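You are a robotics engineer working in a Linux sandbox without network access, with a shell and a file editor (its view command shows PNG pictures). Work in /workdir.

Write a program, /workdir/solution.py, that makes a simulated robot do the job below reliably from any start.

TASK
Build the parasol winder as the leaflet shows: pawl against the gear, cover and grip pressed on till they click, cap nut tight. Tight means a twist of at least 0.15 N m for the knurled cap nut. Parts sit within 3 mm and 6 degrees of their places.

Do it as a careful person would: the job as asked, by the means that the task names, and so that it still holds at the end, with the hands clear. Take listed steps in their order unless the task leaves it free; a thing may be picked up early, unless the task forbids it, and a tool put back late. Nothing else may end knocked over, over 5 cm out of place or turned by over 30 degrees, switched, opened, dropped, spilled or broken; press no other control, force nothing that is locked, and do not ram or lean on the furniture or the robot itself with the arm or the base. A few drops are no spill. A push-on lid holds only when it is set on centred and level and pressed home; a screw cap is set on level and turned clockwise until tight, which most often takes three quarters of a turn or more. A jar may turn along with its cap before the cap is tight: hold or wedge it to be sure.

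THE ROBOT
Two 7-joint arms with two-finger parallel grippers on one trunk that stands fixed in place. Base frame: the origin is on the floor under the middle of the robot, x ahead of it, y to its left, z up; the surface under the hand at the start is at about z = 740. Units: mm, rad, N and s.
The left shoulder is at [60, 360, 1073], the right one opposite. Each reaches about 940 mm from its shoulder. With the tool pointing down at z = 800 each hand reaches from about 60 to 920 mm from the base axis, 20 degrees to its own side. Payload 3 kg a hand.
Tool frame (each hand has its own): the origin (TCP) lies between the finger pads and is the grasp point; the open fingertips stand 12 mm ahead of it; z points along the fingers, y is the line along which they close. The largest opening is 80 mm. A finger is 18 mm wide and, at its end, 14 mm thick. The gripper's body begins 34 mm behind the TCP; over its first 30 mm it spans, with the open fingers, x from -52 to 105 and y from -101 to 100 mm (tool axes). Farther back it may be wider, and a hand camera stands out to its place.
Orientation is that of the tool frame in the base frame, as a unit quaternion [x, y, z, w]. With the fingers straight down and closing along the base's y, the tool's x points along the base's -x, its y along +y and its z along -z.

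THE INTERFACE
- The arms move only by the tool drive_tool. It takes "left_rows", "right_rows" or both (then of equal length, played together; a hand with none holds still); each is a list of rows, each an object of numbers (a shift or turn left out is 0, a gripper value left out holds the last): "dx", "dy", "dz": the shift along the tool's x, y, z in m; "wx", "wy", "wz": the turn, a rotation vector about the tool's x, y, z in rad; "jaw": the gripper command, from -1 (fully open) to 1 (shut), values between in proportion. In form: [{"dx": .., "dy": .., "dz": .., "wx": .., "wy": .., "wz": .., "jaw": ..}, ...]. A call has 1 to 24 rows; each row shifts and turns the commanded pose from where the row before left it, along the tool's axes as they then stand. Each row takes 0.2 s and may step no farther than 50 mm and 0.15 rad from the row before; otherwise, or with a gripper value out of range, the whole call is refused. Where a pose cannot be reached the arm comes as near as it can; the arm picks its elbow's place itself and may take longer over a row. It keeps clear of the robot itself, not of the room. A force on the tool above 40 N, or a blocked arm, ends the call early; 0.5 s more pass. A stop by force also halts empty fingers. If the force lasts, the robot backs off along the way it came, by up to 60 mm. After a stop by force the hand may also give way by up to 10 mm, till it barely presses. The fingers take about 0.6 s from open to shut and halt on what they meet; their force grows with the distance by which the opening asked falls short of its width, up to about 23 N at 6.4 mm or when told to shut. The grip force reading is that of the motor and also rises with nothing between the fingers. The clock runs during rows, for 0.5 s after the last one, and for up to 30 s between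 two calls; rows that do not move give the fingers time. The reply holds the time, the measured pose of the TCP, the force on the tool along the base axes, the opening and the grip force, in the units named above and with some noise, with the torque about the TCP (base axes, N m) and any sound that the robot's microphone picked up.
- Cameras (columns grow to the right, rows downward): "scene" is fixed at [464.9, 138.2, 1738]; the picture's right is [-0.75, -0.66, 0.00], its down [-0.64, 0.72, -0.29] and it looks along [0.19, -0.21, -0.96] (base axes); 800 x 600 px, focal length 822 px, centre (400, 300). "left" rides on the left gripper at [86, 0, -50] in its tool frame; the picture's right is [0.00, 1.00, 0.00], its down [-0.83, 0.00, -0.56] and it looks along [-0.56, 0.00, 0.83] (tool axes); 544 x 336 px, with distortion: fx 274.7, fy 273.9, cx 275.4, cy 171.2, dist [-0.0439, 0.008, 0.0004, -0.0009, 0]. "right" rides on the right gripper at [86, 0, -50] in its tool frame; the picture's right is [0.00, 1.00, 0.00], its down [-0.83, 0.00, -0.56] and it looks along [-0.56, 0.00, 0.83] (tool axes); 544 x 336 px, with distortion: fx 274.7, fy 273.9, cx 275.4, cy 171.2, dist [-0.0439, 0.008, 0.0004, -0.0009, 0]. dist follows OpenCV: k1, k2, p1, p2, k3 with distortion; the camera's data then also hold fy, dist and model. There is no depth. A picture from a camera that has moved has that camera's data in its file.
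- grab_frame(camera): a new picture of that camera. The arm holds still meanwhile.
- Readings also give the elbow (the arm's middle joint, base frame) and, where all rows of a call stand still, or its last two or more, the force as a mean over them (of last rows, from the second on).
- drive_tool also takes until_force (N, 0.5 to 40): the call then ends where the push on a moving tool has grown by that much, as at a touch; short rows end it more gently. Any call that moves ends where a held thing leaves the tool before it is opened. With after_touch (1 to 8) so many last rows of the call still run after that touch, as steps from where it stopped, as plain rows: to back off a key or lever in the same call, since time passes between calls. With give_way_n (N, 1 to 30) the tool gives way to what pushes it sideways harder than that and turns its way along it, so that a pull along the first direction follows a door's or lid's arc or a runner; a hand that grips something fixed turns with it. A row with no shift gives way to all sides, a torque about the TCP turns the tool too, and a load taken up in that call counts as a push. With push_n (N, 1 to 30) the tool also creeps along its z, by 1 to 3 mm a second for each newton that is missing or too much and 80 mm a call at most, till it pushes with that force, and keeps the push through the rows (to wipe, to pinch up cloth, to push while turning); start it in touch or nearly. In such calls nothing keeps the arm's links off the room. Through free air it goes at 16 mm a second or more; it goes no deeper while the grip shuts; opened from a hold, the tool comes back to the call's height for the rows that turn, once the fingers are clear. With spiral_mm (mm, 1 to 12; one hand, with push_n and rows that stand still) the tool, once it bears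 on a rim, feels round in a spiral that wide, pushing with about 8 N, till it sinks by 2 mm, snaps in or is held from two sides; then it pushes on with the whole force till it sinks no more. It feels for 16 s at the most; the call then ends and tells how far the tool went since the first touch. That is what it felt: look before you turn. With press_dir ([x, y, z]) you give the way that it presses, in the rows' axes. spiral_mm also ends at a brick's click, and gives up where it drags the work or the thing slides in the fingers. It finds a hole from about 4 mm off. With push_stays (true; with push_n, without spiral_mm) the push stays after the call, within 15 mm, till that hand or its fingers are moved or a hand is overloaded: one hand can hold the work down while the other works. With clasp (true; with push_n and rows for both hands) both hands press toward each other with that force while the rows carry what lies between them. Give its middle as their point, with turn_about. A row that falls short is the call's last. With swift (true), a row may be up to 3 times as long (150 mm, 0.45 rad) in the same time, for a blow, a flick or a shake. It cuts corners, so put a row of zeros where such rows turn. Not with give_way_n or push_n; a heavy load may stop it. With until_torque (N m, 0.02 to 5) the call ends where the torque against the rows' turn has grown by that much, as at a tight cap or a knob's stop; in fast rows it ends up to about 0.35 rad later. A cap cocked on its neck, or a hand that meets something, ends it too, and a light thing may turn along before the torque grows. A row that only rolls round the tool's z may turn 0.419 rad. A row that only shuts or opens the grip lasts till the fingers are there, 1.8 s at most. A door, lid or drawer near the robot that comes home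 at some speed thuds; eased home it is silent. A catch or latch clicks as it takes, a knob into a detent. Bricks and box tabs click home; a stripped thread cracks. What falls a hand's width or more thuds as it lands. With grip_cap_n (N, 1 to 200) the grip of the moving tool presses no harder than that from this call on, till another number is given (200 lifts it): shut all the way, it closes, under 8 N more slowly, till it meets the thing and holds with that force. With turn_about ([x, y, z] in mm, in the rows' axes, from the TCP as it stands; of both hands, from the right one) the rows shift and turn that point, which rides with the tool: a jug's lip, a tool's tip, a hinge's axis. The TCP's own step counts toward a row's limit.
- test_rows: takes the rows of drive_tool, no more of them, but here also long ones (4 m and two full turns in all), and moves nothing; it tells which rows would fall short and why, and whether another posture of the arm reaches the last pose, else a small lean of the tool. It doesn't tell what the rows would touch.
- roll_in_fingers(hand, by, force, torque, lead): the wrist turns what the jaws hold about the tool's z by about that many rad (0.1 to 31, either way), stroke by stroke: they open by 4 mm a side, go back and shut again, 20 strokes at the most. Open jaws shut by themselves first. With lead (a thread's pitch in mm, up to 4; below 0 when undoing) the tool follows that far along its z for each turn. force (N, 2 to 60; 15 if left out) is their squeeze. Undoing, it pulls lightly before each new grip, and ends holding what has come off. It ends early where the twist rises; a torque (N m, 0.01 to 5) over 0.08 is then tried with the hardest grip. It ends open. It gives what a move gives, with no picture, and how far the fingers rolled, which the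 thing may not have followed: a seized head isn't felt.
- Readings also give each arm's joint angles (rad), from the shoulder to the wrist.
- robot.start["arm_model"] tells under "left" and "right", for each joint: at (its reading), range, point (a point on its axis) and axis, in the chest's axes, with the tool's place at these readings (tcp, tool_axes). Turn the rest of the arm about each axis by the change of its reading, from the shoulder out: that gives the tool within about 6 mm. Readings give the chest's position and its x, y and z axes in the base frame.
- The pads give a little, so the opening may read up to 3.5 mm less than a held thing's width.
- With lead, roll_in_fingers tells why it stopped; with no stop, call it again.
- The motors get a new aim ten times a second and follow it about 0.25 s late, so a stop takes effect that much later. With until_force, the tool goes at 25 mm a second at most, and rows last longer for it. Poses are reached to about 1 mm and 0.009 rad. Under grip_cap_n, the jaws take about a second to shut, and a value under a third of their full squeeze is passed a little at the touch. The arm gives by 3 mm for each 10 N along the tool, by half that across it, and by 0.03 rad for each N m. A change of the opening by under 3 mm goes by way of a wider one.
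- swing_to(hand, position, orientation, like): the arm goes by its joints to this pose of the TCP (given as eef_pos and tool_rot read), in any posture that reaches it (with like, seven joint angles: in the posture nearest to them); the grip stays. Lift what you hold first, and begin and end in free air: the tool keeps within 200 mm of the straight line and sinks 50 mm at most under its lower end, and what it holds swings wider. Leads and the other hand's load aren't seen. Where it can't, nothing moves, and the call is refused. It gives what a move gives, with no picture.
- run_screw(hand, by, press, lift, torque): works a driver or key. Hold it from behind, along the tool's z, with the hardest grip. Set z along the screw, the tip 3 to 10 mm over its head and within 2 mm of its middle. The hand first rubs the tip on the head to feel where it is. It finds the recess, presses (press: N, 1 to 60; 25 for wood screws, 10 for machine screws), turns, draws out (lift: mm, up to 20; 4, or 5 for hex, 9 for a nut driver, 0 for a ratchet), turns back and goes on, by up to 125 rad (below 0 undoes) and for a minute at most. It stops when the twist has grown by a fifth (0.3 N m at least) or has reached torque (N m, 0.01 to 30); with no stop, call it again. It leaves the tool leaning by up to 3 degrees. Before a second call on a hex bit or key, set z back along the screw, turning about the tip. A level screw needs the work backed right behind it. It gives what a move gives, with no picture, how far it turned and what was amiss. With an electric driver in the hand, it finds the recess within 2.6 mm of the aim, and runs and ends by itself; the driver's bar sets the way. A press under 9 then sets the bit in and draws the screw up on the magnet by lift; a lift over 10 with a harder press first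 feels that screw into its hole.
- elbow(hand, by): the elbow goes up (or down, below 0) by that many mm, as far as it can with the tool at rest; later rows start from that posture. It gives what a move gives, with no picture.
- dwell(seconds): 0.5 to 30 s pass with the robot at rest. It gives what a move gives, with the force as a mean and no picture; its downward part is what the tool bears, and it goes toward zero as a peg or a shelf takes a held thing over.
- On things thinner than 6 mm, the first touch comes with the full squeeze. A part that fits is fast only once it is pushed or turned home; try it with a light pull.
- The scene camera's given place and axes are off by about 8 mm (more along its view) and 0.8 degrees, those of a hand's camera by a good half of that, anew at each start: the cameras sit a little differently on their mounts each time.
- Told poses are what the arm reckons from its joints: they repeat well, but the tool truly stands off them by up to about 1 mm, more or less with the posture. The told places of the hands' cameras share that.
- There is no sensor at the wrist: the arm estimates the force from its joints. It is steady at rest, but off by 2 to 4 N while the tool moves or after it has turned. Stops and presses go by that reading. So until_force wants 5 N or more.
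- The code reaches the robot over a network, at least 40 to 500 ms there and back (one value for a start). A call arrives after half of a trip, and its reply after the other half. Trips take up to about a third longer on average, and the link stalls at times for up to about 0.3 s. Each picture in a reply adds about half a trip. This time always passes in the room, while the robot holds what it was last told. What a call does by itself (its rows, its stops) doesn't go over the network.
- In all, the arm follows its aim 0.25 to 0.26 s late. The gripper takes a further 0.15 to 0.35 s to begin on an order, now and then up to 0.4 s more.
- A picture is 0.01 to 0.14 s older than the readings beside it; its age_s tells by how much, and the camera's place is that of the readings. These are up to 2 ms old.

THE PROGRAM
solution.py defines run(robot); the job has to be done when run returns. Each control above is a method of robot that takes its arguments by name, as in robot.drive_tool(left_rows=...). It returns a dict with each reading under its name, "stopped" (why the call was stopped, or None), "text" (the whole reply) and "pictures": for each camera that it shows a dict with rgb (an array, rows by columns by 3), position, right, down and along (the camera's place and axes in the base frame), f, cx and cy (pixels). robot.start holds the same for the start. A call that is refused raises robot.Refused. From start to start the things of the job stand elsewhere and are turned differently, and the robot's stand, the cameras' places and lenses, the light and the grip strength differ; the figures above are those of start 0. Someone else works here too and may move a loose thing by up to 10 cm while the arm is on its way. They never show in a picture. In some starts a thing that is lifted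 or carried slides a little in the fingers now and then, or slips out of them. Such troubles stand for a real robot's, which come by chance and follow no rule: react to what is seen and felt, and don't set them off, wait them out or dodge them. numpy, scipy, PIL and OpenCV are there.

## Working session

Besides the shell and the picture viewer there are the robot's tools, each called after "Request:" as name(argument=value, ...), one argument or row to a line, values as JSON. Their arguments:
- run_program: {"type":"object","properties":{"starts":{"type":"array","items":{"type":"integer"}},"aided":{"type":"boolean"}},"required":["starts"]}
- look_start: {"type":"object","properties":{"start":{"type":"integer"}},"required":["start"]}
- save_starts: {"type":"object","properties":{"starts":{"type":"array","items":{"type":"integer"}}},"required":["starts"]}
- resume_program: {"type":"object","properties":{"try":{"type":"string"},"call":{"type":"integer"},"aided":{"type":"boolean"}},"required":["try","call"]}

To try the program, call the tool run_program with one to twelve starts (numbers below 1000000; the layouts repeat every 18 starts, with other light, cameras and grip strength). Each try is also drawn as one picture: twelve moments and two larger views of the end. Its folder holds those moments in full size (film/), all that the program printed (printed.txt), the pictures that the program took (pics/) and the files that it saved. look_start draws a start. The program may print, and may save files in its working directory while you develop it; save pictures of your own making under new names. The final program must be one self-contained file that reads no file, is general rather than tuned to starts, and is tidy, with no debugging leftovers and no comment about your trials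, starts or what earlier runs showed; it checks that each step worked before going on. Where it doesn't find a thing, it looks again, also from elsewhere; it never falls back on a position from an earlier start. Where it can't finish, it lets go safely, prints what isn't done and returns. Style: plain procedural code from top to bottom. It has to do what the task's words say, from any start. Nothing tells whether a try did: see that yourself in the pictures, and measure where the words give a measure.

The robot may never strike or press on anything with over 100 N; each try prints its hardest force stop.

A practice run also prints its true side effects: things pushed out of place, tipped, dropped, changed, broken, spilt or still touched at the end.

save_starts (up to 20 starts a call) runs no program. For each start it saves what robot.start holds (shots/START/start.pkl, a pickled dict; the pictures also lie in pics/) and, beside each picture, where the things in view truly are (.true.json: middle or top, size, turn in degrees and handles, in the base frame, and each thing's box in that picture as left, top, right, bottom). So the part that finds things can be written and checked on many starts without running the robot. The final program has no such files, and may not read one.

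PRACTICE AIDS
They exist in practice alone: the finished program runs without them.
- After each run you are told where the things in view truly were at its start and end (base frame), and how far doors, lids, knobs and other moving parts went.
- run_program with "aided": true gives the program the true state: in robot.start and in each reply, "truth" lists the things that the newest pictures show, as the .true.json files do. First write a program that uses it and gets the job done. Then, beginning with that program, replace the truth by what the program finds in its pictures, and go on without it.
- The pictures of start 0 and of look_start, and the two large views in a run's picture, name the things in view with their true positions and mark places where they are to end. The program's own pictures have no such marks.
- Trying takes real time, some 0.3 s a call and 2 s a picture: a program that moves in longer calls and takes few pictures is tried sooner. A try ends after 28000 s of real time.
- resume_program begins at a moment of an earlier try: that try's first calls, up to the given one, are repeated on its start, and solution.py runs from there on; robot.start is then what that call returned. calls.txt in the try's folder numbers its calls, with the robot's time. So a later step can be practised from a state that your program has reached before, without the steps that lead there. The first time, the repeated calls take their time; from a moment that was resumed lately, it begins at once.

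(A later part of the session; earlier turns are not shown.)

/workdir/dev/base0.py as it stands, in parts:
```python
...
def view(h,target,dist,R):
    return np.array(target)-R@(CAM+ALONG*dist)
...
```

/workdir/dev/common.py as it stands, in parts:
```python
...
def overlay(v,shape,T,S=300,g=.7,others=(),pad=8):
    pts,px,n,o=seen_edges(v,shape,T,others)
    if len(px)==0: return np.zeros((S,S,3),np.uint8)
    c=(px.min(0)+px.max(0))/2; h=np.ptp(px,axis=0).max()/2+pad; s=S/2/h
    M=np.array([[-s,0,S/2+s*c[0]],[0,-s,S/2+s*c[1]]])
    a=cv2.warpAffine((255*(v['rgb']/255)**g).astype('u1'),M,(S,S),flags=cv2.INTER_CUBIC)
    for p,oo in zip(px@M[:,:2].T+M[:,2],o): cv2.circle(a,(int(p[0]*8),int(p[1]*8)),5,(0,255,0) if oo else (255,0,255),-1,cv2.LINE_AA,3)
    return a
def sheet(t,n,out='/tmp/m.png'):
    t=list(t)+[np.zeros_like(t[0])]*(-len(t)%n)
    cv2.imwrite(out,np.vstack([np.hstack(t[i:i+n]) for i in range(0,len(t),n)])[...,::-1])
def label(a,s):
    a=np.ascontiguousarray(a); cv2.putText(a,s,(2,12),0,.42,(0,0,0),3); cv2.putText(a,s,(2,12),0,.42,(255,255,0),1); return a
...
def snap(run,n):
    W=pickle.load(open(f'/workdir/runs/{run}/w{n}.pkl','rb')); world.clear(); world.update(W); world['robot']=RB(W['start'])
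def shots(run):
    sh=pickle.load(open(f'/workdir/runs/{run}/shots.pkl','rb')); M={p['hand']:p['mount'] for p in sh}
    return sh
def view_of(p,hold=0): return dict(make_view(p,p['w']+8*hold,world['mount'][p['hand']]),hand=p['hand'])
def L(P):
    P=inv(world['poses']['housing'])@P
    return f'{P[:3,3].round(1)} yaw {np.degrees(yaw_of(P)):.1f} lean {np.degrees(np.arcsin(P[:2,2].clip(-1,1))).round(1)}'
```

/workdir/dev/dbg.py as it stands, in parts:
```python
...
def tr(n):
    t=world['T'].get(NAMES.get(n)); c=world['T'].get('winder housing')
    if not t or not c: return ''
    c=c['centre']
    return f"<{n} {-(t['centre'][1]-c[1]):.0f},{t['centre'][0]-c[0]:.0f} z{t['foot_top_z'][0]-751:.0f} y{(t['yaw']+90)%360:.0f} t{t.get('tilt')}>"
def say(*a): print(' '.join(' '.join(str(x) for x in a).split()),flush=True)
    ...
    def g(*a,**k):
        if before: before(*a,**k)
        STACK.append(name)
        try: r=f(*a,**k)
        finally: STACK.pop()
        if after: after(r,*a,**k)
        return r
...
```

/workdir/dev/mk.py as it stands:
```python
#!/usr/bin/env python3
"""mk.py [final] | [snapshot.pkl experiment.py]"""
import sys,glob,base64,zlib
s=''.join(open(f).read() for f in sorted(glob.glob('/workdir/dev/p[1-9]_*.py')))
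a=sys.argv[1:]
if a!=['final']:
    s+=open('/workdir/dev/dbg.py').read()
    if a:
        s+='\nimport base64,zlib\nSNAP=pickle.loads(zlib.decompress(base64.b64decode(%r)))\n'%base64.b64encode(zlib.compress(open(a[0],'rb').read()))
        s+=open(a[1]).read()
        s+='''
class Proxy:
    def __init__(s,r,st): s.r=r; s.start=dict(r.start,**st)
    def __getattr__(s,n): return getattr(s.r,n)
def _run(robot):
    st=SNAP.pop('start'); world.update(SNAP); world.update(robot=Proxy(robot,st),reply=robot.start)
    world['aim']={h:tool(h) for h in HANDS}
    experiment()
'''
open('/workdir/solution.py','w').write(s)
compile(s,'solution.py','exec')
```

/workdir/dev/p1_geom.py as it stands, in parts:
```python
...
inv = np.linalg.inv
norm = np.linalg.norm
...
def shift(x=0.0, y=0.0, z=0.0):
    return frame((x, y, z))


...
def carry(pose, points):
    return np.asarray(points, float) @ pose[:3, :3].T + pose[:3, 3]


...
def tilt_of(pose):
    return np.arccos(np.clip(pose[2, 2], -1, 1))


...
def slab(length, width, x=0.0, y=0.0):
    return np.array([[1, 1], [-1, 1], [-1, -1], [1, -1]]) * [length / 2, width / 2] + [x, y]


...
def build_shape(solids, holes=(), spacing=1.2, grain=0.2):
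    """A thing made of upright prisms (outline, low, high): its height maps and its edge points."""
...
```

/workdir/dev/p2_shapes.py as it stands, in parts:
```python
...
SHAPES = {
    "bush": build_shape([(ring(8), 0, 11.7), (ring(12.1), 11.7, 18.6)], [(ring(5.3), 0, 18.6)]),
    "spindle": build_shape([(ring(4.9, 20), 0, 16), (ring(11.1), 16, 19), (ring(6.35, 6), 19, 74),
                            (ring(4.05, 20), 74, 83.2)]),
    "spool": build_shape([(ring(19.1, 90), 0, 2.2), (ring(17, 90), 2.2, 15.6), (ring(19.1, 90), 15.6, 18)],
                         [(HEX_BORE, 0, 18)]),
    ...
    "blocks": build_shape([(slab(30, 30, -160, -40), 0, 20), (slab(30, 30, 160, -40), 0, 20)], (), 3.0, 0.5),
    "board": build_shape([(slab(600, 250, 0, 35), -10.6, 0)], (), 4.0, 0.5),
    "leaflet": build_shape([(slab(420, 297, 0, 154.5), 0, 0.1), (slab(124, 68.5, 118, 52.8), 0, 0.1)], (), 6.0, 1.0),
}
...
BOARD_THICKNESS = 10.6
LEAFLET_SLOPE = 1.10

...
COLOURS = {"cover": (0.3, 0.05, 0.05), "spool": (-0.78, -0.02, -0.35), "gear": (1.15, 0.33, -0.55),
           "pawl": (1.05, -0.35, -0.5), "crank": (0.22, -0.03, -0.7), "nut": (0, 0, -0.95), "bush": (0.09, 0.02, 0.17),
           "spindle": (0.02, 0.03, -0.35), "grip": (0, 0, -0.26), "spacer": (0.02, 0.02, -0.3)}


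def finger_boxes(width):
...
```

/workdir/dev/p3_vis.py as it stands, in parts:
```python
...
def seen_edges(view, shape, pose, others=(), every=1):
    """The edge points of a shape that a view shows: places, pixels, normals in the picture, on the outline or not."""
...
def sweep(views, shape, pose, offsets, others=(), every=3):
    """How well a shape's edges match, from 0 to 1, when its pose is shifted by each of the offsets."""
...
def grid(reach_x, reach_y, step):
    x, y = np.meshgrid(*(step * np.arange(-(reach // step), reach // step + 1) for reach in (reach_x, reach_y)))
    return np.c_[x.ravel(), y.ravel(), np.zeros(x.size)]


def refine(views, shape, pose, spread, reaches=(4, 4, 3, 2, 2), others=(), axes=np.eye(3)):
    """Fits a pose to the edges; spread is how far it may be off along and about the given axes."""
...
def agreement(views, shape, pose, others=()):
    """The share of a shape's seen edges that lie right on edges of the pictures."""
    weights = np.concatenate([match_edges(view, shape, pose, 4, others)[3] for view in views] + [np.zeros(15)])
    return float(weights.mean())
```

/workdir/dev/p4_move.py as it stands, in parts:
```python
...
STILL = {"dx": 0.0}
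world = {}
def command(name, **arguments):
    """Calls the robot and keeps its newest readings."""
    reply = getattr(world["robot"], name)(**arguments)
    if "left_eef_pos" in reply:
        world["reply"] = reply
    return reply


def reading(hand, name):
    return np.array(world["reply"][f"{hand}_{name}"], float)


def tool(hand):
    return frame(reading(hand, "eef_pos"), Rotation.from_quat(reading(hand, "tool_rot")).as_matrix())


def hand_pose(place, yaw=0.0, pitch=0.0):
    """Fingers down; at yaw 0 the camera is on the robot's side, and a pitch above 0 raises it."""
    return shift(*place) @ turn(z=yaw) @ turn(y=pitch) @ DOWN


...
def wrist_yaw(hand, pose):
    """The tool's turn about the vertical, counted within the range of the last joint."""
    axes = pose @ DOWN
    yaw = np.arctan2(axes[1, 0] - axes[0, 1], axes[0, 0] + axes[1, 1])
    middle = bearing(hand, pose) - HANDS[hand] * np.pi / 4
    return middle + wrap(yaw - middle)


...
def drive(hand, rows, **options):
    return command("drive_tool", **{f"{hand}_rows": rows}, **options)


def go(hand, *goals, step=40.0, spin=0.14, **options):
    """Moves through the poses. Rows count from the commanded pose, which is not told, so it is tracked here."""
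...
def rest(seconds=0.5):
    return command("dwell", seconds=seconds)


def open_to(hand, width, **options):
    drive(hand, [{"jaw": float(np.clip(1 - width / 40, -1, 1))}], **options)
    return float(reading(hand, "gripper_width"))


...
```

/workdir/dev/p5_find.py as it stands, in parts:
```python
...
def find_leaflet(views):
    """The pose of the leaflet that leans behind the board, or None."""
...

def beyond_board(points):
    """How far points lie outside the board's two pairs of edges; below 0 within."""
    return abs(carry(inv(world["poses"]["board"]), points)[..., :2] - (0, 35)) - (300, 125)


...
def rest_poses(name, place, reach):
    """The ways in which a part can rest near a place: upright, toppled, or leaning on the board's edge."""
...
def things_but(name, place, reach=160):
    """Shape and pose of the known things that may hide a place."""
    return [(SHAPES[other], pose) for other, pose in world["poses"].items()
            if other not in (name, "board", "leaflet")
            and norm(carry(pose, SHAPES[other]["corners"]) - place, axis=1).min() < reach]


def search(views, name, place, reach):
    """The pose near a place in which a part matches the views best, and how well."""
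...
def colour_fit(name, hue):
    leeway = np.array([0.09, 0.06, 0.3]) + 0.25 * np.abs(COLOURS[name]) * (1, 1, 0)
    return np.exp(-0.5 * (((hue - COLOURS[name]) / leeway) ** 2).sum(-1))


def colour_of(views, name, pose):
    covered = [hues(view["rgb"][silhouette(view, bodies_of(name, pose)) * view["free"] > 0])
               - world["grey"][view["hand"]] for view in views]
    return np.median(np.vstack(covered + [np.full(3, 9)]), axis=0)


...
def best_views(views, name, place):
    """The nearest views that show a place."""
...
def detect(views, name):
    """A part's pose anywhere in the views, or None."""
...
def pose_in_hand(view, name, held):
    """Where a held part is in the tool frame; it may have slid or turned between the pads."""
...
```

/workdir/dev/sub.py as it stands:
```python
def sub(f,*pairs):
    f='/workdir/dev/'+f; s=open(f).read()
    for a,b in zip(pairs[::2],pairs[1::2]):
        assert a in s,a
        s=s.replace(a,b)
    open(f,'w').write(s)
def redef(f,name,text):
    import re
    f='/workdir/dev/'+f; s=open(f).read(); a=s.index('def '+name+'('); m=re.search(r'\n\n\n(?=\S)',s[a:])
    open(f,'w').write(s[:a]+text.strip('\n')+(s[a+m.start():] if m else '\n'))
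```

```bash
cd /workdir; cat > dev/x3.py <<'E'
def R(tag,pic=False):
    r=rest(2); H=world['housing']['right']
    if pic: command('grab_frame',camera='right')
    say(tag,'L',carry(inv(world['housing']['left']),tool('left')[:3,3]).round(1),np.degrees(wrist_yaw('left',tool('left'))).round(1),'w',reading('left','gripper_width'),'Fl',(reading('left','ft_force')@H[:3,:3]).round(1),'Mz',reading('left','moment')[2],'| R',carry(inv(H),tool('right')[:3,3]).round(1)[1],'Fr',(reading('right','ft_force')@H[:3,:3]).round(1),'Mz',reading('right','moment')[2],*((tr('nut'),tr('crank')[-10:],tr('spindle')[-10:]) if pic else ()))
def experiment():
    start = world["housing"]["left"] @ hand_pose((-18, 0, 136), 0.8)
    say(reading('left','elbow'),reading('left','joint angles'))
    command('elbow',hand='left',by=100); world['aim']['left']=tool('left')
    say(reading('left','elbow'),reading('left','joint angles'))
    for k in range(3):
        go('left',start); R('open',True)
        drive('left',[{'jaw':1},STILL],grip_cap_n=200); R('shut')
        for j in range((1,6,4)[k]):
            drive('left',[{'wz':0.105}]*(12,2,1)[k]); R('turn',j%2==0)
        open_to('left',38); world['aim']['left']=tool('left'); R('opened')
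    go('left',start); R('open',True)
    drive('left',[{'jaw':1},STILL]); r=drive('left',[{'wz':0.03}]*24,until_torque=0.2); R('until',True)
    open_to('left',38); world['aim']['left']=tool('left'); go('left',start)
    r=command("roll_in_fingers", hand="left", by=np.pi * 0.6, lead=1.25, torque=0.2,force=40); say(r['text'][:300]); R('rolled',True)
E
dev/mk.py runs/009_start7/w457.pkl dev/x3.py
```

```text
(no output)
```

Request:
resume_program(
  try="009_start7",
  call=568,
  aided=true,
)

```text
start 7: the program ran to its end; ended at 1320 s after 62 calls; force stops 0; side effects: pw arm is still touched; picture: runs/012_start7/film.png
truly, at the start (base frame, mm): small white bush middle [686.0, 346.0, 749.0], turned 180.0 degrees; winder spindle middle [653.0, -324.0, 782.0], turned 86.0 degrees; cord spool middle [689.0, 293.0, 760.0], turned 122.0 degrees; brass ratchet gear middle [426.0, -156.0, 744.0], turned 108.0 degrees; spacer sleeve middle [774.0, -35.0, 758.0], turned -59.0 degrees; crank arm middle [768.0, 61.0, 765.0], turned -71.0 degrees; red pawl middle [696.0, -192.0, 755.0], turned 51.0 degrees; beige winder cover middle [791.0, 197.0, 772.0], turned 101.0 degrees; knurled cap nut middle [733.0, -137.0, 759.0], turned -28.0 degrees; grey crank grip middle [748.0, -203.0, 770.0], turned 140.0 degrees; winder housing middle [660.0, 20.0, 798.0], turned -90.0 degrees; winder job board middle [695.0, 20.0, 755.0], turned -90.0 degrees
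truly, at the end (base frame, mm): small white bush middle [661.0, 38.0, 806.0], turned -156.0 degrees; cord spool middle [661.0, 37.0, 827.0], turned 80.0 degrees; spacer sleeve middle [661.0, 37.0, 851.0], turned -130.0 degrees; crank arm middle [661.0, 8.0, 871.0], turned -92.0 degrees; beige winder cover middle [661.0, 20.0, 829.0], turned -90.0 degrees; knurled cap nut middle [662.0, 36.0, 882.0], turned 120.0 degrees; winder housing middle [661.0, 20.0, 798.0], turned -90.0 degrees; winder job board middle [695.0, 20.0, 755.0], turned -90.0 degrees; winder leaflet middle [953.0, -49.0, 873.0], turned -88.0 degrees
```

```bash
cd /workdir; dev/show 012_start7 | cut -c1-330 | grep -v END
```

```text
[ 313. 306. 1272.3] [ 0.05 0.69 0.52 1.66 -0.41 0.9 -1.93]
!! MOVED knurled cap nut [733.0, -137.0, 759.0] [661.0, 38.0, 882.0] 0 call 458 []
# 458 [] l [-18.7 0.6 136.4] F [-1.2 -1.4 0.4] w 39.5 [left hand out of reach, approached as far as the arm can: row 1]
[ 303. 285. 1278.9] [ 0.18 0.65 0.36 1.67 -0.27 0.87 -2. ]
open L [-16.9 -0.3 135.9] -44.0 w 39.5 Fl [ 1.9 -0.8 1.1] Mz 0.0 | R 1.9 Fr [ 2.6 -0.7 -0.7] Mz -0.06 <nut -18,1 z123 y3 t0> 106 y0 t0> 7 y235 t0>
shut L [-17.1 -0.2 136. ] -44.0 w 24.5 Fl [-0.5 -1.1 0.7] Mz 0.09 | R 1.9 Fr [ 4.3 -0.5 -2. ] Mz -0.04
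turn L [-17.4 -0.6 135.7] -115.8 w 24.5 Fl [0.7 1.2 1.6] Mz 0.09 | R 1.5 Fr [ 1.9 -3.3 2. ] Mz -0.08 <nut -17,0 z123 y290 t1> 106 y1 t1> 7 y235 t1>
opened L [-17.4 -0.5 135.7] -116.1 w 38.5 Fl [0.7 0.1 2.1] Mz -0.02 | R 1.9 Fr [ 2.4 -1.7 0.3] Mz -0.18
open L [-18.1 0.3 136.1] -44.0 w 38.5 Fl [-1. -1.7 0.4] Mz -0.16 | R 1.9 Fr [-0.5 0.9 -2.3] Mz -0.02 <nut -17,1 z123 y291 t0> 106 y1 t0> 7 y235 t0>
shut L [-18. 0.3 136.1] -44.0 w 24.8 Fl [-1.2 -1.6 0.1] Mz -0.14 | R 1.9 Fr [-1. 0.1 -2.7] Mz -0.12
turn L [-17.7 0.4 136.1] -55.9 w 24.8 Fl [-0.3 1.4 1. ] Mz 0.07 | R 1.2 Fr [ 1.7 -2.6 -0.1] Mz -0.02 <nut -17,1 z123 y279 t1> 6 y359 t1> 7 y234 t1>
turn L [-18.1 0.8 136. ] -68.0 w 24.8 Fl [-1. 1.4 1.8] Mz 0.16 | R 0.7 Fr [ 2.8 -5. 0.9] Mz -0.16
turn L [-19.1 1.2 136.1] -79.8 w 24.5 Fl [-1.3 2.1 1.2] Mz 0.04 | R 1.0 Fr [ 1.2 -5.1 -1.3] Mz -0.19 <nut -17,2 z122 y266 t1> 5 y358 t1> 7 y232 t1>
turn L [-19. 1. 136.1] -91.9 w 24.5 Fl [-0.7 1.7 0.9] Mz 0.03 | R 1.1 Fr [ 2.6 -4.9 -1.2] Mz -0.14
turn L [-18.9 1.1 136. ] -104.0 w 24.5 Fl [-0.8 2.1 2. ] Mz -0.17 | R 0.9 Fr [ 3. -4.8 0. ] Mz -0.1 <nut -16,1 z122 y242 t1> 5 y359 t1> 7 y232 t1>
turn L [-18.8 1.2 136. ] -115.9 w 24.5 Fl [-0.5 2.7 1.5] Mz 0.04 | R 0.9 Fr [ 1.6 -4. 0.4] Mz -0.09
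opened L [-17.9 0.7 136. ] -116.5 w 38.5 Fl [ 1.5 -2.2 0.9] Mz -0.13 | R 1.9 Fr [-0.9 -1.3 -0.4] Mz -0.04
open L [-17.7 -0.8 136.2] -43.9 w 38.5 Fl [-0.5 -0.7 0.2] Mz 0.0 | R 2.0 Fr [ 1.1 -2.3 -1.8] Mz -0.05 <nut -17,1 z122 y232 t0> 106 y0 t0> 7 y234 t0>
shut L [-18.1 -0.7 136.3] -43.9 w 24.8 Fl [-1.8 -0.2 -0.8] Mz 0.02 | R 2.0 Fr [ 2.8 -1.9 0.6] Mz -0.06
turn L [-18.7 0.1 136.4] -49.5 w 24.5 Fl [-2.8 1.9 0.6] Mz 0.07 | R 1.0 Fr [ 4.3 -1.9 0.6] Mz 0.21 <nut -17,2 z122 y231 t1> 6 y359 t1> 7 y232 t1>
turn L [-19.2 0.4 136.4] -55.3 w 24.5 Fl [-2.2 1.6 1. ] Mz 0.11 | R 0.8 Fr [ 2.6 -4.7 0.3] Mz 0.05
turn L [-19.3 0.4 136.4] -61.4 w 24.5 Fl [-2.5 3. 1.8] Mz 0.15 | R 0.7 Fr [ 2.1 -4.8 0.6] Mz -0.1 <nut -16,2 z122 y223 t1> 5 y358 t1> 7 y231 t1>
turn L [-19.5 0.4 136.2] -67.7 w 24.5 Fl [-3.7 3.5 -0.7] Mz 0.21 | R 0.7 Fr [ 2.6 -5. -2.1] Mz -0.01
opened L [-19.6 0.5 136.2] -67.6 w 38.5 Fl [ 0.8 -0.6 0.9] Mz 0.04 | R 1.8 Fr [ 0. -1.1 -0.7] Mz -0.16
open L [-16.9 -1.1 135.7] -44.4 w 38.5 Fl [ 0.7 -0.2 0.3] Mz 0.13 | R 1.8 Fr [ 0.8 -0.7 -1.4] Mz -0.12 <nut -17,1 z122 y219 t1> 6 y359 t1> 7 y233 t1>
# 512 [] l [-18. -0.4 136. ] F [-2. 2.5 2.8] w 24.8 [the torque grew by the amount asked; the commanded pose is now the measured one]
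until L [-18. -0.3 136. ] -45.9 w 24.8 Fl [-1.8 -2.3 1.9] Mz 0.03 | R 0.5 Fr [-0.1 -0. 0.5] Mz -0.07 <nut -16,0 z122 y218 t1> 5 y359 t1> 7 y233 t1>
# 517 [] l [-18.1 1.1 136.4] F [-0.7 -0.2 0.4] w 39.5 [fingers rolled: 0.035, strokes: 2, stopped: the twist at the wrist rose to the torque asked for] Fr [-1.2 0.5 -1. ] M [ 0.02 -0.15 -0.18]
time_s: 1316.9 left_eef_pos: [661.6, 37.7, 887.4] left_tool_rot: [0.415, 0.91, -0.003, -0.002] left_ft_force: [-0.7, -0.2, 0.4] left_mean force: [-0.72, -0.85, 0.32] left_moment: [0.02, -0.15, -0.18] left_gripper_width: 39.5 left_grasp_force: 0.0 left_joint angles: [0.428, 0.62, 0.073, 1.663, -0.047
rolled L [-18.1 1.1 136.4] -49.0 w 39.5 Fl [ 0.4 -1. -0.1] Mz -0.14 | R 0.4 Fr [ 0.2 -0.8 -0.8] Mz -0.1 <nut -16,1 z122 y210 t1> 5 y358 t1> 7 y233 t1>
```

```bash
cd /workdir; python3 - <<'E'
s=open('dev/x3.py').read()
s=s[:s.index('def experiment')].replace("r=rest(2);","")+'''def experiment():
    start = world["housing"]["left"] @ hand_pose((-18, 0, 136), 0.8)
    for k in range(9):
        go('left',start); R('open',True)
        drive('left',[{'jaw':1},STILL]+[{'wz':0.14}]*9,grip_cap_n=200); R('turned'); rest(3); R('rested')
        open_to('left',38); world['aim']['left']=tool('left')
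    for t in (0.2,0.3,0.4):
        go('left',start)
        r=command("roll_in_fingers", hand="left", by=np.pi * 0.6, lead=1.25, torque=t,force=40); R('rolled',True); world['aim']['left']=tool('left')
'''
open('dev/x3.py','w').write(s)
E
dev/mk.py runs/009_start7/w457.pkl dev/x3.py
```

```text
Traceback (most recent call last):
  File "/workdir/dev/mk.py", line 21, in <module>
    compile(s,'solution.py','exec')
    ~~~~~~~^^^^^^^^^^^^^^^^^^^^^^^^
  File "solution.py", line 1235
    if pic: command('grab_frame',camera='right')
                                                ^
IndentationError: unindent does not match any outer indentation level
```

Request:
resume_program(
  try="009_start7",
  call=568,
  aided=true,
)

```text
start 7: the program crashed; ended at 1206 s after 0 calls; force stops 0; side effects: pw arm is still touched; picture: runs/013_start7/film.png
truly, at the start (base frame, mm): small white bush middle [686.0, 346.0, 749.0], turned 180.0 degrees; winder spindle middle [653.0, -324.0, 782.0], turned 86.0 degrees; cord spool middle [689.0, 293.0, 760.0], turned 122.0 degrees; brass ratchet gear middle [426.0, -156.0, 744.0], turned 108.0 degrees; spacer sleeve middle [774.0, -35.0, 758.0], turned -59.0 degrees; crank arm middle [768.0, 61.0, 765.0], turned -71.0 degrees; red pawl middle [696.0, -192.0, 755.0], turned 51.0 degrees; beige winder cover middle [791.0, 197.0, 772.0], turned 101.0 degrees; knurled cap nut middle [733.0, -137.0, 759.0], turned -28.0 degrees; grey crank grip middle [748.0, -203.0, 770.0], turned 140.0 degrees; winder housing middle [660.0, 20.0, 798.0], turned -90.0 degrees; winder job board middle [695.0, 20.0, 755.0], turned -90.0 degrees
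truly, at the end (base frame, mm): brass ratchet gear middle [661.0, 38.0, 840.0], turned 82.0 degrees; spacer sleeve middle [661.0, 38.0, 851.0], turned -128.0 degrees; crank arm middle [661.0, 9.0, 872.0], turned -90.0 degrees; beige winder cover middle [660.0, 20.0, 829.0], turned -90.0 degrees; knurled cap nut middle [661.0, 38.0, 882.0], turned -88.0 degrees; winder housing middle [660.0, 20.0, 798.0], turned -90.0 degrees; winder job board middle [695.0, 20.0, 755.0], turned -90.0 degrees; winder leaflet middle [953.0, -49.0, 873.0], turned -88.0 degrees
Traceback (most recent call last):
  File "solution.py", line 1235
    if pic: command('grab_frame',camera='right')
                                                ^
IndentationError: unindent does not match any outer indentation level
```

```bash
cd /workdir; dev/show 013_start7 | cut -c1-230 | grep -v END
```

```text
Traceback (most recent call last):
  File "solution.py", line 1235
    if pic: command(grab_frame,camera=right)
                                                ^
IndentationError: unindent does not match any outer indentation level
```

```bash
cd /workdir; sed -i 's/^     H=world/    H=world/' dev/x3.py; dev/mk.py runs/009_start7/w457.pkl dev/x3.py
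```

```text
(no output)
```

Request:
resume_program(
  try="009_start7",
  call=568,
  aided=true,
)

```text
start 7: the program ran to its end; ended at 1345 s after 54 calls; force stops 0; side effects: pw arm is still touched; picture: runs/014_start7/film.png
truly, at the start (base frame, mm): small white bush middle [686.0, 346.0, 749.0], turned 180.0 degrees; winder spindle middle [653.0, -324.0, 782.0], turned 86.0 degrees; cord spool middle [689.0, 293.0, 760.0], turned 122.0 degrees; brass ratchet gear middle [426.0, -156.0, 744.0], turned 108.0 degrees; spacer sleeve middle [774.0, -35.0, 758.0], turned -59.0 degrees; crank arm middle [768.0, 61.0, 765.0], turned -71.0 degrees; red pawl middle [696.0, -192.0, 755.0], turned 51.0 degrees; beige winder cover middle [791.0, 197.0, 772.0], turned 101.0 degrees; knurled cap nut middle [733.0, -137.0, 759.0], turned -28.0 degrees; grey crank grip middle [748.0, -203.0, 770.0], turned 140.0 degrees; winder housing middle [660.0, 20.0, 798.0], turned -90.0 degrees; winder job board middle [695.0, 20.0, 755.0], turned -90.0 degrees
truly, at the end (base frame, mm): brass ratchet gear middle [665.0, 29.0, 845.0], turned 74.0 degrees; spacer sleeve middle [667.0, 28.0, 856.0], turned -135.0 degrees; crank arm middle [666.0, -4.0, 871.0], turned -98.0 degrees; beige winder cover middle [664.0, 12.0, 833.0], turned -94.0 degrees; knurled cap nut middle [671.0, 22.0, 886.0], turned 65.0 degrees; winder housing middle [661.0, 20.0, 798.0], turned -90.0 degrees; winder job board middle [695.0, 20.0, 755.0], turned -90.0 degrees; winder leaflet middle [953.0, -49.0, 873.0], turned -88.0 degrees
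```

```bash
cd /workdir; dev/show 014_start7 | cut -c1-230 | grep -v END
```

```text
!! MOVED knurled cap nut [733.0, -137.0, 759.0] [661.0, 38.0, 882.0] 0 call 458 []
open L [-18.2 0.1 135.8] -43.9 w 39.5 Fl [-1.3 -0.7 0.3] Mz 0.03 | R 1.9 Fr [ 1.4 -1. 0.8] Mz -0.17 <nut -18,1 z123 y3 t0> 106 y0 t0> 7 y238 t0>
turned L [-18.4 0.4 135.7] -115.9 w 24.5 Fl [2.4 3. 1.2] Mz 0.01 | R 1.3 Fr [ 1.5 -3.5 -1.6] Mz 0.01
rested L [-18.3 0.1 135.7] -115.9 w 24.5 Fl [2.1 1.4 1. ] Mz -0.06 | R 1.7 Fr [ 2.5 -2.7 -0.7] Mz 0.04
open L [-18.1 -0. 136.2] -44.2 w 38.5 Fl [-0.4 -1.6 -0.7] Mz -0.03 | R 1.8 Fr [-0.1 -1.8 0.4] Mz -0.19 <nut -18,1 z123 y291 t0> 106 y0 t0> 7 y238 t0>
turned L [-19. 1.5 136.2] -115.8 w 24.5 Fl [-1.4 2.7 1. ] Mz 0.16 | R -0.1 Fr [ 2.5 -5.9 0.5] Mz 0.05
rested L [-18.7 1.3 136.1] -116.2 w 24.5 Fl [-1.7 2.5 2. ] Mz 0.03 | R 0.8 Fr [ 4.6 -5.5 -0.3] Mz -0.2
open L [-18.2 0.3 136.2] -44.0 w 38.5 Fl [-0.7 -0.5 0.6] Mz 0.08 | R 2.0 Fr [-0.1 -0.9 -1.7] Mz -0.2 <nut -17,1 z122 y231 t0> 106 y0 t0> 7 y238 t0>
turned L [-18.9 2. 136.4] -115.3 w 24.8 Fl [1.2 5.2 1.8] Mz 0.29 | R -1.5 Fr [ 2.1 -9.2 0.1] Mz -0.03
rested L [-18.6 0.9 136.3] -115.8 w 24.8 Fl [1. 3.3 0.3] Mz -0.08 | R 0.4 Fr [ 1.7 -6.2 -0.6] Mz -0.2
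open L [-18.2 -0. 135.7] -44.0 w 37.8 Fl [-1.3 -1.8 0.8] Mz 0.01 | R 1.7 Fr [ 2. -1.8 1.5] Mz -0.26 <nut -17,2 z122 y206 t1> 6 y359 t1> 7 y238 t0>
turned L [-19.4 2.7 134.7] -115.0 w 24.8 Fl [1.3 5.2 1.3] Mz 0.33 | R -2.0 Fr [ 1.6 -10.2 -1.1] Mz -0.17
rested L [-19.1 1.5 134.6] -115.8 w 24.8 Fl [1.6 4.1 0.8] Mz -0.09 | R 0.4 Fr [ 0.3 -6. -1.5] Mz -0.07
open L [-17.2 -1.5 137.1] -44.5 w 38.8 Fl [-0.9 -0.6 0.5] Mz -0.12 | R 1.9 Fr [-0.5 -2.6 2.3] Mz -0.25 <nut -17,2 z122 y175 t1> 6 y359 t1> 7 y238 t0>
turned L [-18.1 -0.2 136.9] -116.2 w 24.8 Fl [1.5 4.6 3.4] Mz 0.06 | R 0.2 Fr [ 0.1 -5.9 0.9] Mz -0.3
rested L [-18.2 -0.4 136.8] -116.4 w 24.8 Fl [0.7 2.6 2.4] Mz 0.02 | R 0.4 Fr [-0.3 -3.3 0.5] Mz -0.07
open L [-18. -0.5 136.1] -44.0 w 37.8 Fl [-0.2 -1.1 1.3] Mz 0.01 | R 1.9 Fr [ 0. -1.6 0.1] Mz -0.08 <nut -17,1 z122 y161 t1> 106 y0 t1> 7 y238 t0>
turned L [-18.5 0.9 136.1] -115.7 w 24.8 Fl [0.9 2.9 1.3] Mz -0.02 | R 0.1 Fr [ 2.1 -5.6 -1.3] Mz -0.09
rested L [-18.9 0.7 136. ] -115.8 w 24.8 Fl [ 1.7 2.9 -0.1] Mz -0.12 | R 0.4 Fr [ 1.1 -5.8 1. ] Mz -0.13
open L [-17.3 -1.3 135.5] -44.6 w 37.8 Fl [-0.4 -1.2 -0.1] Mz 0.2 | R 1.9 Fr [2. 0.7 1.5] Mz 0.04 <nut -17,0 z122 y160 t1> 105 y0 t1> 7 y238 t0>
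turned L [-17.7 -0. 135.5] -116.2 w 24.8 Fl [1.9 4.5 0.4] Mz 0.1 | R -0.0 Fr [ 2.1 -6. -0.1] Mz -0.04
rested L [-17.5 -0.1 135.5] -116.4 w 24.8 Fl [1.1 4.3 1.5] Mz 0.06 | R 0.4 Fr [ 0.7 -4.8 0.3] Mz -0.09
open L [-18.4 -1.7 136. ] -44.4 w 37.8 Fl [-0.8 0.6 -1.1] Mz 0.0 | R 1.9 Fr [ 0.9 -2.1 -0.4] Mz -0.29 <nut -16,0 z122 y159 t1> 105 y0 t1> 7 y238 t0>
!! MOVED brass ratchet gear [661.0, 37.0, 840.0] [657.0, 32.0, 842.0] 10 call 495 []
!! MOVED spacer sleeve [661.0, 37.0, 851.0] [656.0, 30.0, 852.0] 9 call 495 []
!! MOVED beige winder cover [661.0, 20.0, 829.0] [658.0, 15.0, 834.0] 6 call 495 []
!! MOVED knurled cap nut [661.0, 36.0, 881.0] [653.0, 26.0, 883.0] 9 call 495 []
# 495 [] l [-22.3 1. 138.8] F [3.2 7.5 5.6] w 17.1 [heard: pop]
turned L [-22.3 1. 138.8] -116.2 w 17.1 Fl [-7.5 3.2 5.6] Mz -0.41 | R 3.3 Fr [3.1 1.4 0.3] Mz -0.31
rested L [-22.2 0.8 138.9] -116.5 w 17.1 Fl [-6.6 3. 6.5] Mz -0.39 | R 3.1 Fr [ 4.4 0.4 -0.9] Mz -0.2
!! MOVED spacer sleeve [655.0, 32.0, 851.0] [659.0, 33.0, 851.0] 5 call 498 []
!! MOVED knurled cap nut [653.0, 29.0, 882.0] [660.0, 30.0, 882.0] 5 call 498 []
open L [-17.9 0.2 136.1] -44.3 w 38.1 Fl [-0.6 -0.9 -0.2] Mz 0.07 | R 1.8 Fr [-1.1 -0. -1.2] Mz -0.05 <nut -10,0 z121 y162 t5> 101 y1 t5> 7 y238 t0>
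!! MOVED brass ratchet gear [659.0, 34.0, 840.0] [658.0, 30.0, 845.0] 12 call 500 []
!! MOVED spacer sleeve [659.0, 33.0, 851.0] [658.0, 28.0, 855.0] 12 call 500 []
!! MOVED knurled cap nut [660.0, 30.0, 882.0] [656.0, 22.0, 886.0] 11 call 500 []
# 500 [] l [-23.9 3.1 137.4] F [0.6 0.6 0.6] w 0.0 [the held thing left the tool; the commanded pose is now the measured one]
turned L [-23.9 3.1 137.4] -106.1 w 0.0 Fl [-0.6 0.6 0.6] Mz -0.06 | R 2.7 Fr [ 1.1 -0.5 0.2] Mz -0.08
rested L [-23.7 3. 137.4] -106.3 w 0.0 Fl [-1.6 0.4 1.4] Mz -0.07 | R 2.8 Fr [ 1. -0.6 -0.2] Mz -0.04
!! MOVED brass ratchet gear [658.0, 29.0, 845.0] [661.0, 32.0, 842.0] 8 call 502 []
!! MOVED spacer sleeve [657.0, 27.0, 856.0] [661.0, 30.0, 853.0] 8 call 502 []
!! MOVED beige winder cover [659.0, 12.0, 833.0] [661.0, 14.0, 830.0] 2 call 502 []
!! MOVED knurled cap nut [656.0, 21.0, 886.0] [661.0, 26.0, 883.0] 8 call 502 []
!! MOVED knurled cap nut [661.0, 29.0, 882.0] [667.0, 29.0, 882.0] 7 call 504 []
# 504 [] l [-15.7 0.3 136.3] F [-0.4 0.7 0.4] w 38.8 [fingers rolled: 0.035, strokes: 2, stopped: the twist at the wrist rose to the torque asked for] Fr [-2. 1.5 0.9] M [-0.15 -0.07 -0.03]
rolled L [-15.7 0.3 136.3] -46.9 w 38.8 Fl [-0.7 -0.4 0.4] Mz -0.03 | R 2.2 Fr [-1.5 -2. 0.9] Mz -0.14 <nut -9,7 z121 y158 t7> 9 y356 t7> 7 y238 t0>
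!! MOVED brass ratchet gear [664.0, 33.0, 841.0] [665.0, 30.0, 844.0] 12 call 507 []
!! MOVED spacer sleeve [664.0, 32.0, 851.0] [666.0, 28.0, 855.0] 12 call 507 []
!! MOVED knurled cap nut [667.0, 29.0, 882.0] [670.0, 23.0, 885.0] 12 call 507 []
# 507 [] l [-23.4 -2. 135.4] F [-0.2 0.1 0.7] w 0.0 [fingers rolled: 0.297, strokes: 1, stopped: the grip shut on nothing] Fr [-1. -0.6 2.5] M [0.18 0.14 0.13]
rolled L [-23.4 -2. 135.4] -65.3 w 0.0 Fl [-0.1 -0.2 0.7] Mz 0.13 | R 2.3 Fr [ 0.6 -1. 2.5] Mz 0.01 <nut -3,9 z122 y156 t12> y353 t12> 7 y238 t0>
# 510 [] l [-22.1 -2. 137.5] F [-0.9 0.4 -0.3] w 0.0 [fingers rolled: 0.0, strokes: 0, stopped: the jaws are shut, and hold nothing] Fr [ 0.6 -0.1 2.7] M [0.03 0.05 0.08]
rolled L [-22.1 -2. 137.5] -43.9 w 0.0 Fl [-0.4 -0.9 -0.3] Mz 0.08 | R 2.3 Fr [0.1 0.6 2.7] Mz 0.09 <nut -2,10 z123 y155 t13> y352 t13> 7 y238 t0>
```

```bash
cd /workdir/dev; export OMP_NUM_THREADS=1 OPENBLAS_NUM_THREADS=1; cat > t5.py <<'E'
exec(open('/workdir/dev/common.py').read())
for s in sys.argv[1:]:
    run='009_start'+s; snap(run,83); sh=shots(run); o=[]
    print(s,{h:g.round(2) for h,g in world['grey'].items()})
    for i,p in enumerate(sh):
        if 'pick_up' in p['tag']:
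            n=p['part']; V=[view_of(q) for q in sh[i-2:i]]; world['poses']=dict(sh[i-1]['poses']); place=carry(world['poses'][n],SHAPES[n]['middle'])
            sc,P=search(V,n,place,9); c=colour_of(V,n,P)
            o.append(f'{n[:4]} {agreement(V,SHAPES[n],P):.2f} {colour_fit(n,c):.2f} {(c-COLOURS[n]).round(2)}')
    print(' | '.join(o))
E
python3 t5.py 7 11 13 > /tmp/a & python3 t5.py 2 5 12 > /tmp/b; wait; cat /tmp/a /tmp/b; cat t3.py
```

```text
7 {'left': array([ 0.03, -0.01,  4.59], dtype=float32), 'right': array([ 0.12, -0.02,  4.92], dtype=float32)}
bush 0.65 0.48 [ 0.08  0.   -0.3 ] | bush 0.71 0.62 [ 0.08  0.01 -0.2 ] | spin 0.52 0.84 [ 0.01 -0.03 -0.11] | spoo 0.60 0.28 [ 0.07  0.   -0.47] | gear 0.54 0.67 [ 0.12  0.02 -0.24] | pawl 0.54 0.43 [ 0.06 -0.01 -0.39] | spac 0.51 0.21 [ 0.03  0.03 -0.5 ] | cove 0.52 0.53 [ 0.05  0.01 -0.32] | cran 0.55 0.12 [ 0.04 -0.   -0.61] | nut 0.52 0.31 [ 0.06  0.01 -0.4 ] | grip 0.38 0.55 [ 0.05  0.   -0.28]
11 {'left': array([0.03, 0.  , 4.75], dtype=float32), 'right': array([0.07, 0.  , 4.8 ], dtype=float32)}
bush 0.68 0.77 [ 0.05  0.   -0.18] | spin 0.45 0.87 [ 0.    0.02 -0.14] | spoo 0.54 0.64 [-0.06  0.01 -0.27] | gear 0.53 0.57 [ 0.19  0.06 -0.26] | pawl 0.66 0.86 [ 0.07 -0.02 -0.15] | spac 0.47 0.55 [-0.01 -0.03 -0.3 ] | cove 0.40 0.76 [ 0.05  0.01 -0.2 ] | cran 0.50 0.59 [ 0.04 -0.   -0.29] | nut 0.51 0.60 [ 0.04  0.01 -0.26]
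13 {'left': array([0.06, 0.  , 4.87], dtype=float32), 'right': array([-0.03, -0.01,  4.81], dtype=float32)}
bush 0.60 0.91 [ 0.04  0.   -0.08] | spin 0.39 0.53 [ 0.09  0.03 -0.09] | spoo 0.48 0.63 [ 0.1  -0.   -0.27] | gear 0.63 0.76 [ 0.14  0.03 -0.18] | pawl 0.60 0.94 [ 0.09 -0.03 -0.03]
2 {'left': array([0.07, 0.  , 4.87], dtype=float32), 'right': array([ 0.11, -0.01,  4.98], dtype=float32)}
bush 0.68 0.73 [ 0.06  0.   -0.18] | spin 0.46 0.31 [-0.   -0.02  0.45] | spoo 0.59 0.43 [ 0.02  0.01 -0.39] | gear 0.61 0.52 [ 0.17  0.05 -0.29] | pawl 0.64 0.91 [ 0.11 -0.02 -0.09] | spac 0.53 0.65 [ 0.06 -0.02 -0.21]
5 {'left': array([-0.03,  0.02,  5.11], dtype=float32), 'right': array([-0.05,  0.  ,  4.98], dtype=float32)}
bush 0.72 0.74 [ 0.05  0.01 -0.18] | spin 0.53 0.89 [-0.01 -0.03 -0.08] | spoo 0.61 0.62 [ 0.01  0.   -0.29] | gear 0.55 0.81 [ 0.11  0.02 -0.17] | pawl 0.65 0.81 [ 0.09 -0.02 -0.17] | cran 0.54 0.72 [ 0.02 -0.   -0.24] | nut 0.60 0.62 [ 0.03  0.01 -0.28]
12 {'left': array([ 0.1 , -0.01,  5.01], dtype=float32), 'right': array([ 0.09, -0.02,  5.06], dtype=float32)}
bush 0.66 0.80 [ 0.04 -0.   -0.17] | spin 0.51 0.89 [ 0.01 -0.03  0.01] | spoo 0.61 0.52 [-0.04  0.   -0.34] | gear 0.56 0.43 [ 0.19  0.04 -0.35] | pawl 0.67 0.77 [ 0.11 -0.02 -0.19] | pawl 0.67 0.41 [ 0.14 -0.02 -0.38] | pawl 0.67 0.66 [ 0.05 -0.01 -0.27] | spac 0.61 0.88 [ 0.01 -0.02 -0.13] | cove 0.51 0.80 [ 0.02  0.01 -0.19] | cran 0.65 0.86 [ 0.02  0.   -0.16] | cran 0.66 0.98 [ 0.01 -0.   -0.06] | nut 0.58 0.76 [ 0.04  0.01 -0.16]
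exec(open('dev/common.py').read())
C=pickle.load(open('dev/calib.pkl','rb')); P={**pickle.load(open('dev/partsA.pkl','rb')),**pickle.load(open('dev/partsB.pkl','rb'))}
for s in [int(a) for a in sys.argv[2:]] or DATA:
    sh,T=load(s); M,H,L=C[s]
    world['poses']={n:H for n in FIXED}; world['poses']['leaflet']=L
    sv=[dict(make_view(p,p['w'],M[p['hand']]),hand=p['hand']) for p in sh if p['tag']=='survey']
    world['grey']={h:table_hue([v for v in sv if v['hand']==h]) for h in HANDS}
    vs=[make_view(p,p['w'],M[p['hand']]) for p in sh if p['tag']==NAMES['spool']]
    Q=P[s]['spool']; r=[]
    for v in vs:
        tone=np.log(sample(v['rgb'],project(v,carry(Q,np.c_[ring(6.2,120),np.full(120,18)])))[:,2]+10)
        r.append(np.degrees(wrap(yaw_of(Q@turn(z=np.angle(-(tone*np.exp(6j*np.arange(120)*np.pi/60)).sum())/6))-np.radians(T[NAMES['spool']]['yaw']),np.pi/3)))
    print(s,'zspool',np.array(r),round(np.degrees(tilt_of(Q))))
    for n in COLOURS:
        t0=time.time(); world['log']=[]
        Q=detect(sv,n)
        if Q is not None: world['poses'][n]=Q
        e=None if Q is None else norm(Q[:3,3]-P[s][n][:3,3]).round(1)
        print(s,n,e,'BAD' if e is None or e>3 else '',' '.join(f'{a}/{b}' for _,a,b in world['log']),'t',round(time.time()-t0),flush=True)
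```

```bash
cd /workdir/dev; export OMP_NUM_THREADS=1 OPENBLAS_NUM_THREADS=1; python3 - <<'E'
exec(open('sub.py').read())
sub('p2_shapes.py','LEAFLET_SLOPE = 1.10','LEAFLET_SLOPE = 1.05',
'''"board": build_shape([(slab(600, 250, 0, 35), -10.6, 0)], (), 4.0, 0.5),''','''"board": build_shape([(slab(600, 250, 0, 35), -10.6, 0)], (), 4.0, 0.5),
    "mat": build_shape([(slab(594, 244, 0, 35), -0.1, 0)], (), 4.0, 0.5),''',
'''"spacer": (0.02, 0.02, -0.3)}
''','''"spacer": (0.02, 0.02, -0.3)}
HAND_SHADOW = np.array([0.05, 0, -0.22])
''')
sub('p5_find.py','''def beyond_board(points):''','''def without_board_edges(view):
    """Mutes the long edges of the board, which would lend support to wrong poses of a part beside them."""
    across = np.zeros(view["rgb"].shape[:2] + (2,), np.float32)
    for name in ("board", "mat"):
        _, pixels, normals, _ = seen_edges(view, SHAPES[name], world["poses"]["board"])
        for pixel, normal in zip(pixels, normals):
            ends = np.rint(pixel + np.outer((-5, 5), normal[::-1] * (1, -1))).astype(int).tolist()
            cv2.line(across, *ends, normal.tolist(), 5)
    nx, ny, slope = across[..., :1], across[..., 1:], view["slope"]
    along = norm(slope[..., :3] * ny - slope[..., 3:] * nx, axis=2)
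    slope[norm(slope[..., :3] * nx + slope[..., 3:] * ny, axis=2) > 4 * along] *= 0.05
    view.pop("maps", None)
    return view


def beyond_board(points):''')
redef('p5_find.py','search','''
def search(views, name, place, reach, shadow=0, guesses=()):
    """The pose near a place in which a part matches the views best, and how well."""
    shape, offsets, others = SHAPES[name], grid(reach, reach, 1.0), things_but(name, place, 60)
    if 0 < beyond_board(place).max() < 30:
        others.append((SHAPES["board"], shift(z=-0.5) @ world["poses"]["board"]))
    tried = []
    for pose in rest_poses(name, place, reach) + list(guesses):
        scores = sweep(views, shape, pose, offsets)
        tried.append((scores.max(), shift(*offsets[scores.argmax()]) @ pose))
    tried.sort(key=lambda entry: -entry[0])
    fits = []
    for _, pose in tried[:5] + [entry for entry in tried[5:] if tilt_of(entry[1]) < 0.01][:3]:
        slack = 0.003 if tilt_of(pose) < 0.01 else 0.1
        pose = refine(views, shape, pose, (3, 3, 1, slack, slack, 0.2), (5, 4, 4, 3, 3, 2), others)
        fits.append((agreement(views, shape, pose, others) - 0.3 * slack, pose))
    score, pose = max(fits, key=lambda entry: entry[0])
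    return score * colour_fit(name, colour_of(views, name, pose) - shadow) ** 0.3, pose
''')
E
cat > t6.py <<'E'
exec(open('common.py').read())
T=[]
for run in ('009_start5','009_start13','009_start2'):
    snap(run,83); sh=shots(run); V=[view_of(p) for p in sh if 'survey' in p['tag']]
    print('leaflet',L(world['poses']['leaflet']),L(find_leaflet(V)))
    V=[without_board_edges(v) for v in V]
    P=detect(V,'spacer'); pl=carry(P,(0,0,7))
    vs=best_views(V,'spacer',pl); print(search(vs,'spacer',pl,9)[0],L(P@shift(z=7)))
    cl=[without_board_edges(view_of(p)) for p in sh if p['n']>252 and 'locate' in p['tag']][:2]
    sc,Q=search(cl,'spacer',pl,9,HAND_SHADOW); print(sc,L(Q@shift(z=7)))
    t=[overlay(v,SHAPES['spacer'],P,260,pad=30) for v in vs[:2]]+[overlay(v,SHAPES['spacer'],Q,260,pad=30) for v in cl]
    v=dict(cl[1],rgb=np.dstack([np.clip(norm(cl[1]['slope'],axis=2)*2500,0,255)]*3)); t.append(overlay(v,SHAPES['spacer'],Q,260,pad=30))
    T+=t
sheet(T,5)
E
python3 t6.py
```

```text
leaflet [  9.6 211.1 -10.7] yaw -2.0 lean [ -1.8 -63. ] [  9.4 210.7 -10.6] yaw -2.0 lean [ -1.7 -60.1]
0.39027765110008106 [ 97.1 169.9   0.5] yaw 179.1 lean [ 0.9 86.6]
0.40397305827303404 [ 96.  170.3   0.5] yaw 178.7 lean [ 1.3 87.8]
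leaflet [ 42.3 219.1 -10.6] yaw 0.3 lean [  0.3 -63. ] [ 41.6 218.6 -10.6] yaw 0.2 lean [  0.1 -60.2]
0.3035622345407247 [-151.4  169.     1.6] yaw 87.6 lean [ 0.9 46.3]
0.3132831208720195 [-151.1  170.4    0.6] yaw 90.6 lean [-0.2 33.3]
leaflet [ 24.7 206.1 -10.7] yaw -0.4 lean [ -0.4 -63. ] [ 24.3 206.  -10.6] yaw -0.4 lean [ -0.3 -60.2]
0.3938178402686383 [  18.  -100.     1.6] yaw -177.1 lean [-2.9 86.6]
0.49239384275287257 [ 17.3 -99.6   0.4] yaw 1.9 lean [  2.  -86.6]
```

View /tmp/m.png

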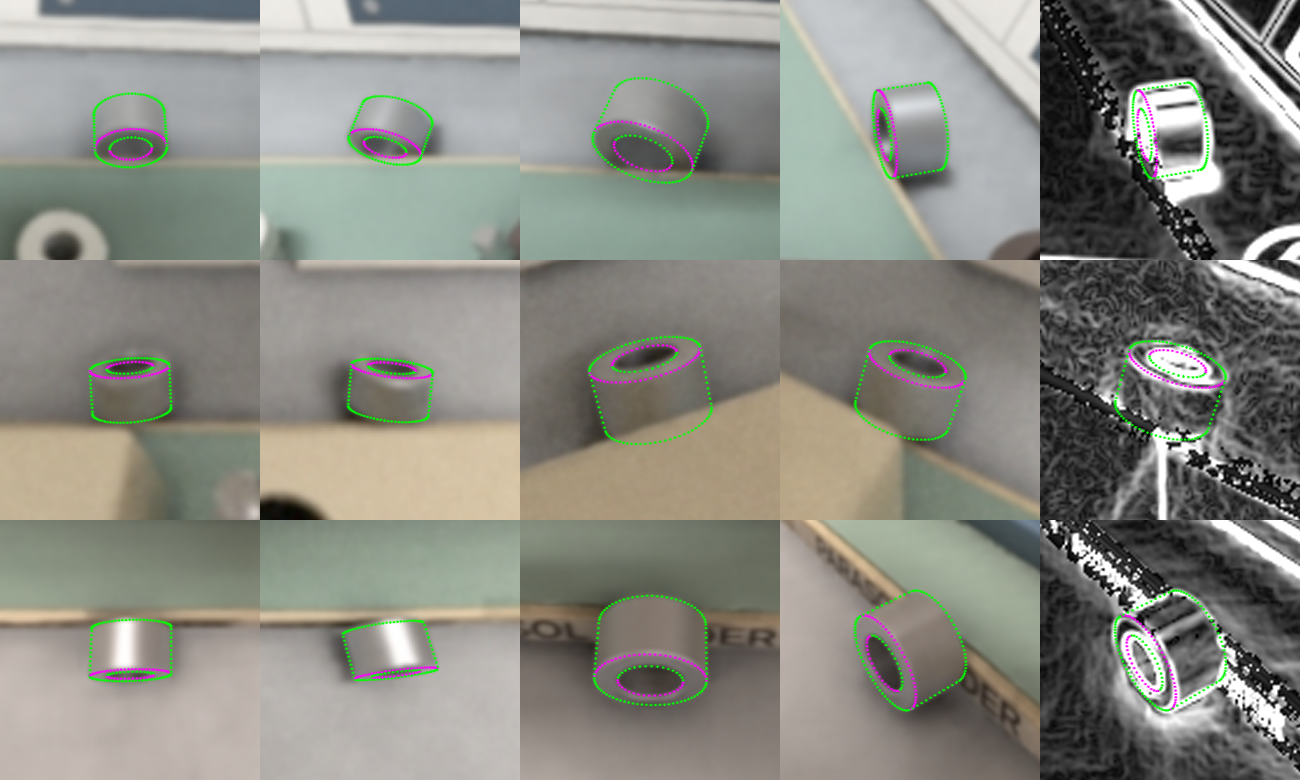

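```bash
cd /workdir/dev; export OMP_NUM_THREADS=1 OPENBLAS_NUM_THREADS=1; python3 - <<'E'
exec(open('common.py').read())
T=[]
snap('009_start7',83); sh=shots('009_start7')
for i,p in enumerate(sh):
    if p['part']=='grip' and 'held' in p:
        P=sh[i-2]['poses']['grip']; V=[view_of(q) for q in sh[i-3:i]]; world['poses']=sh[i-2]['poses']; sc,P=search(V[:2],'grip',carry(P,(0,0,19)),9)
        T+=[overlay(v,SHAPES['grip'],P,300) for v in V]
        v=view_of(p,1); T.append(overlay(v,SHAPES['grip'],v['tool']@p['held'],300)); T.append(overlay(v,SHAPES['grip'],v['tool']@pose_in_hand(v,'grip',p['held']),300))
for s in (5,12,13,2,7):
    snap(f'009_start{s}',83); sh=shots(f'009_start{s}')
    for i,p in enumerate(sh):
        if p['part']=='pawl' and 'pick_up' in p['tag']:
            world['poses']=sh[i-1]['poses']; P=world['poses']['pawl'];sc,P=search([view_of(q) for q in sh[i-2:i]],'pawl',carry(P,(7,0,4)),9,HAND_SHADOW); v=view_of(p)
            print(s,sc,agreement([v],SHAPES['pawl'],refine([v],SHAPES['pawl'],P,(1, 1, 0.3, 0.003, 0.003, 0.03))),colour_fit('pawl',colour_of([v],'pawl',P)-HAND_SHADOW))
        if p['part']=='pawl' and 'held' in p:
            v=view_of(p,1); T.append(label(overlay(v,SHAPES['pawl'],v['tool']@pose_in_hand(v,'pawl',p['held']),300,pad=16),str(s)))
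sheet(T,5)
E
```

```text
5 0.6463912636453247 0.4931722018658916 0.9288373262196278
12 0.6640730826647443 0.5425756918603475 0.9833415791086688
12 0.6322890552687924 0.004766877248174646 5.139175557863353e-06
12 0.6705155249703822 0.5147957231502749 0.9546105710023594
13 0.5618471178499036 0.6640021716630438 0.8935514251957746
2 0.6174136027092548 0.6749460268542451 0.9351161117029404
7 0.5123926526539435 0.6249186154953935 0.8386183454850757
```

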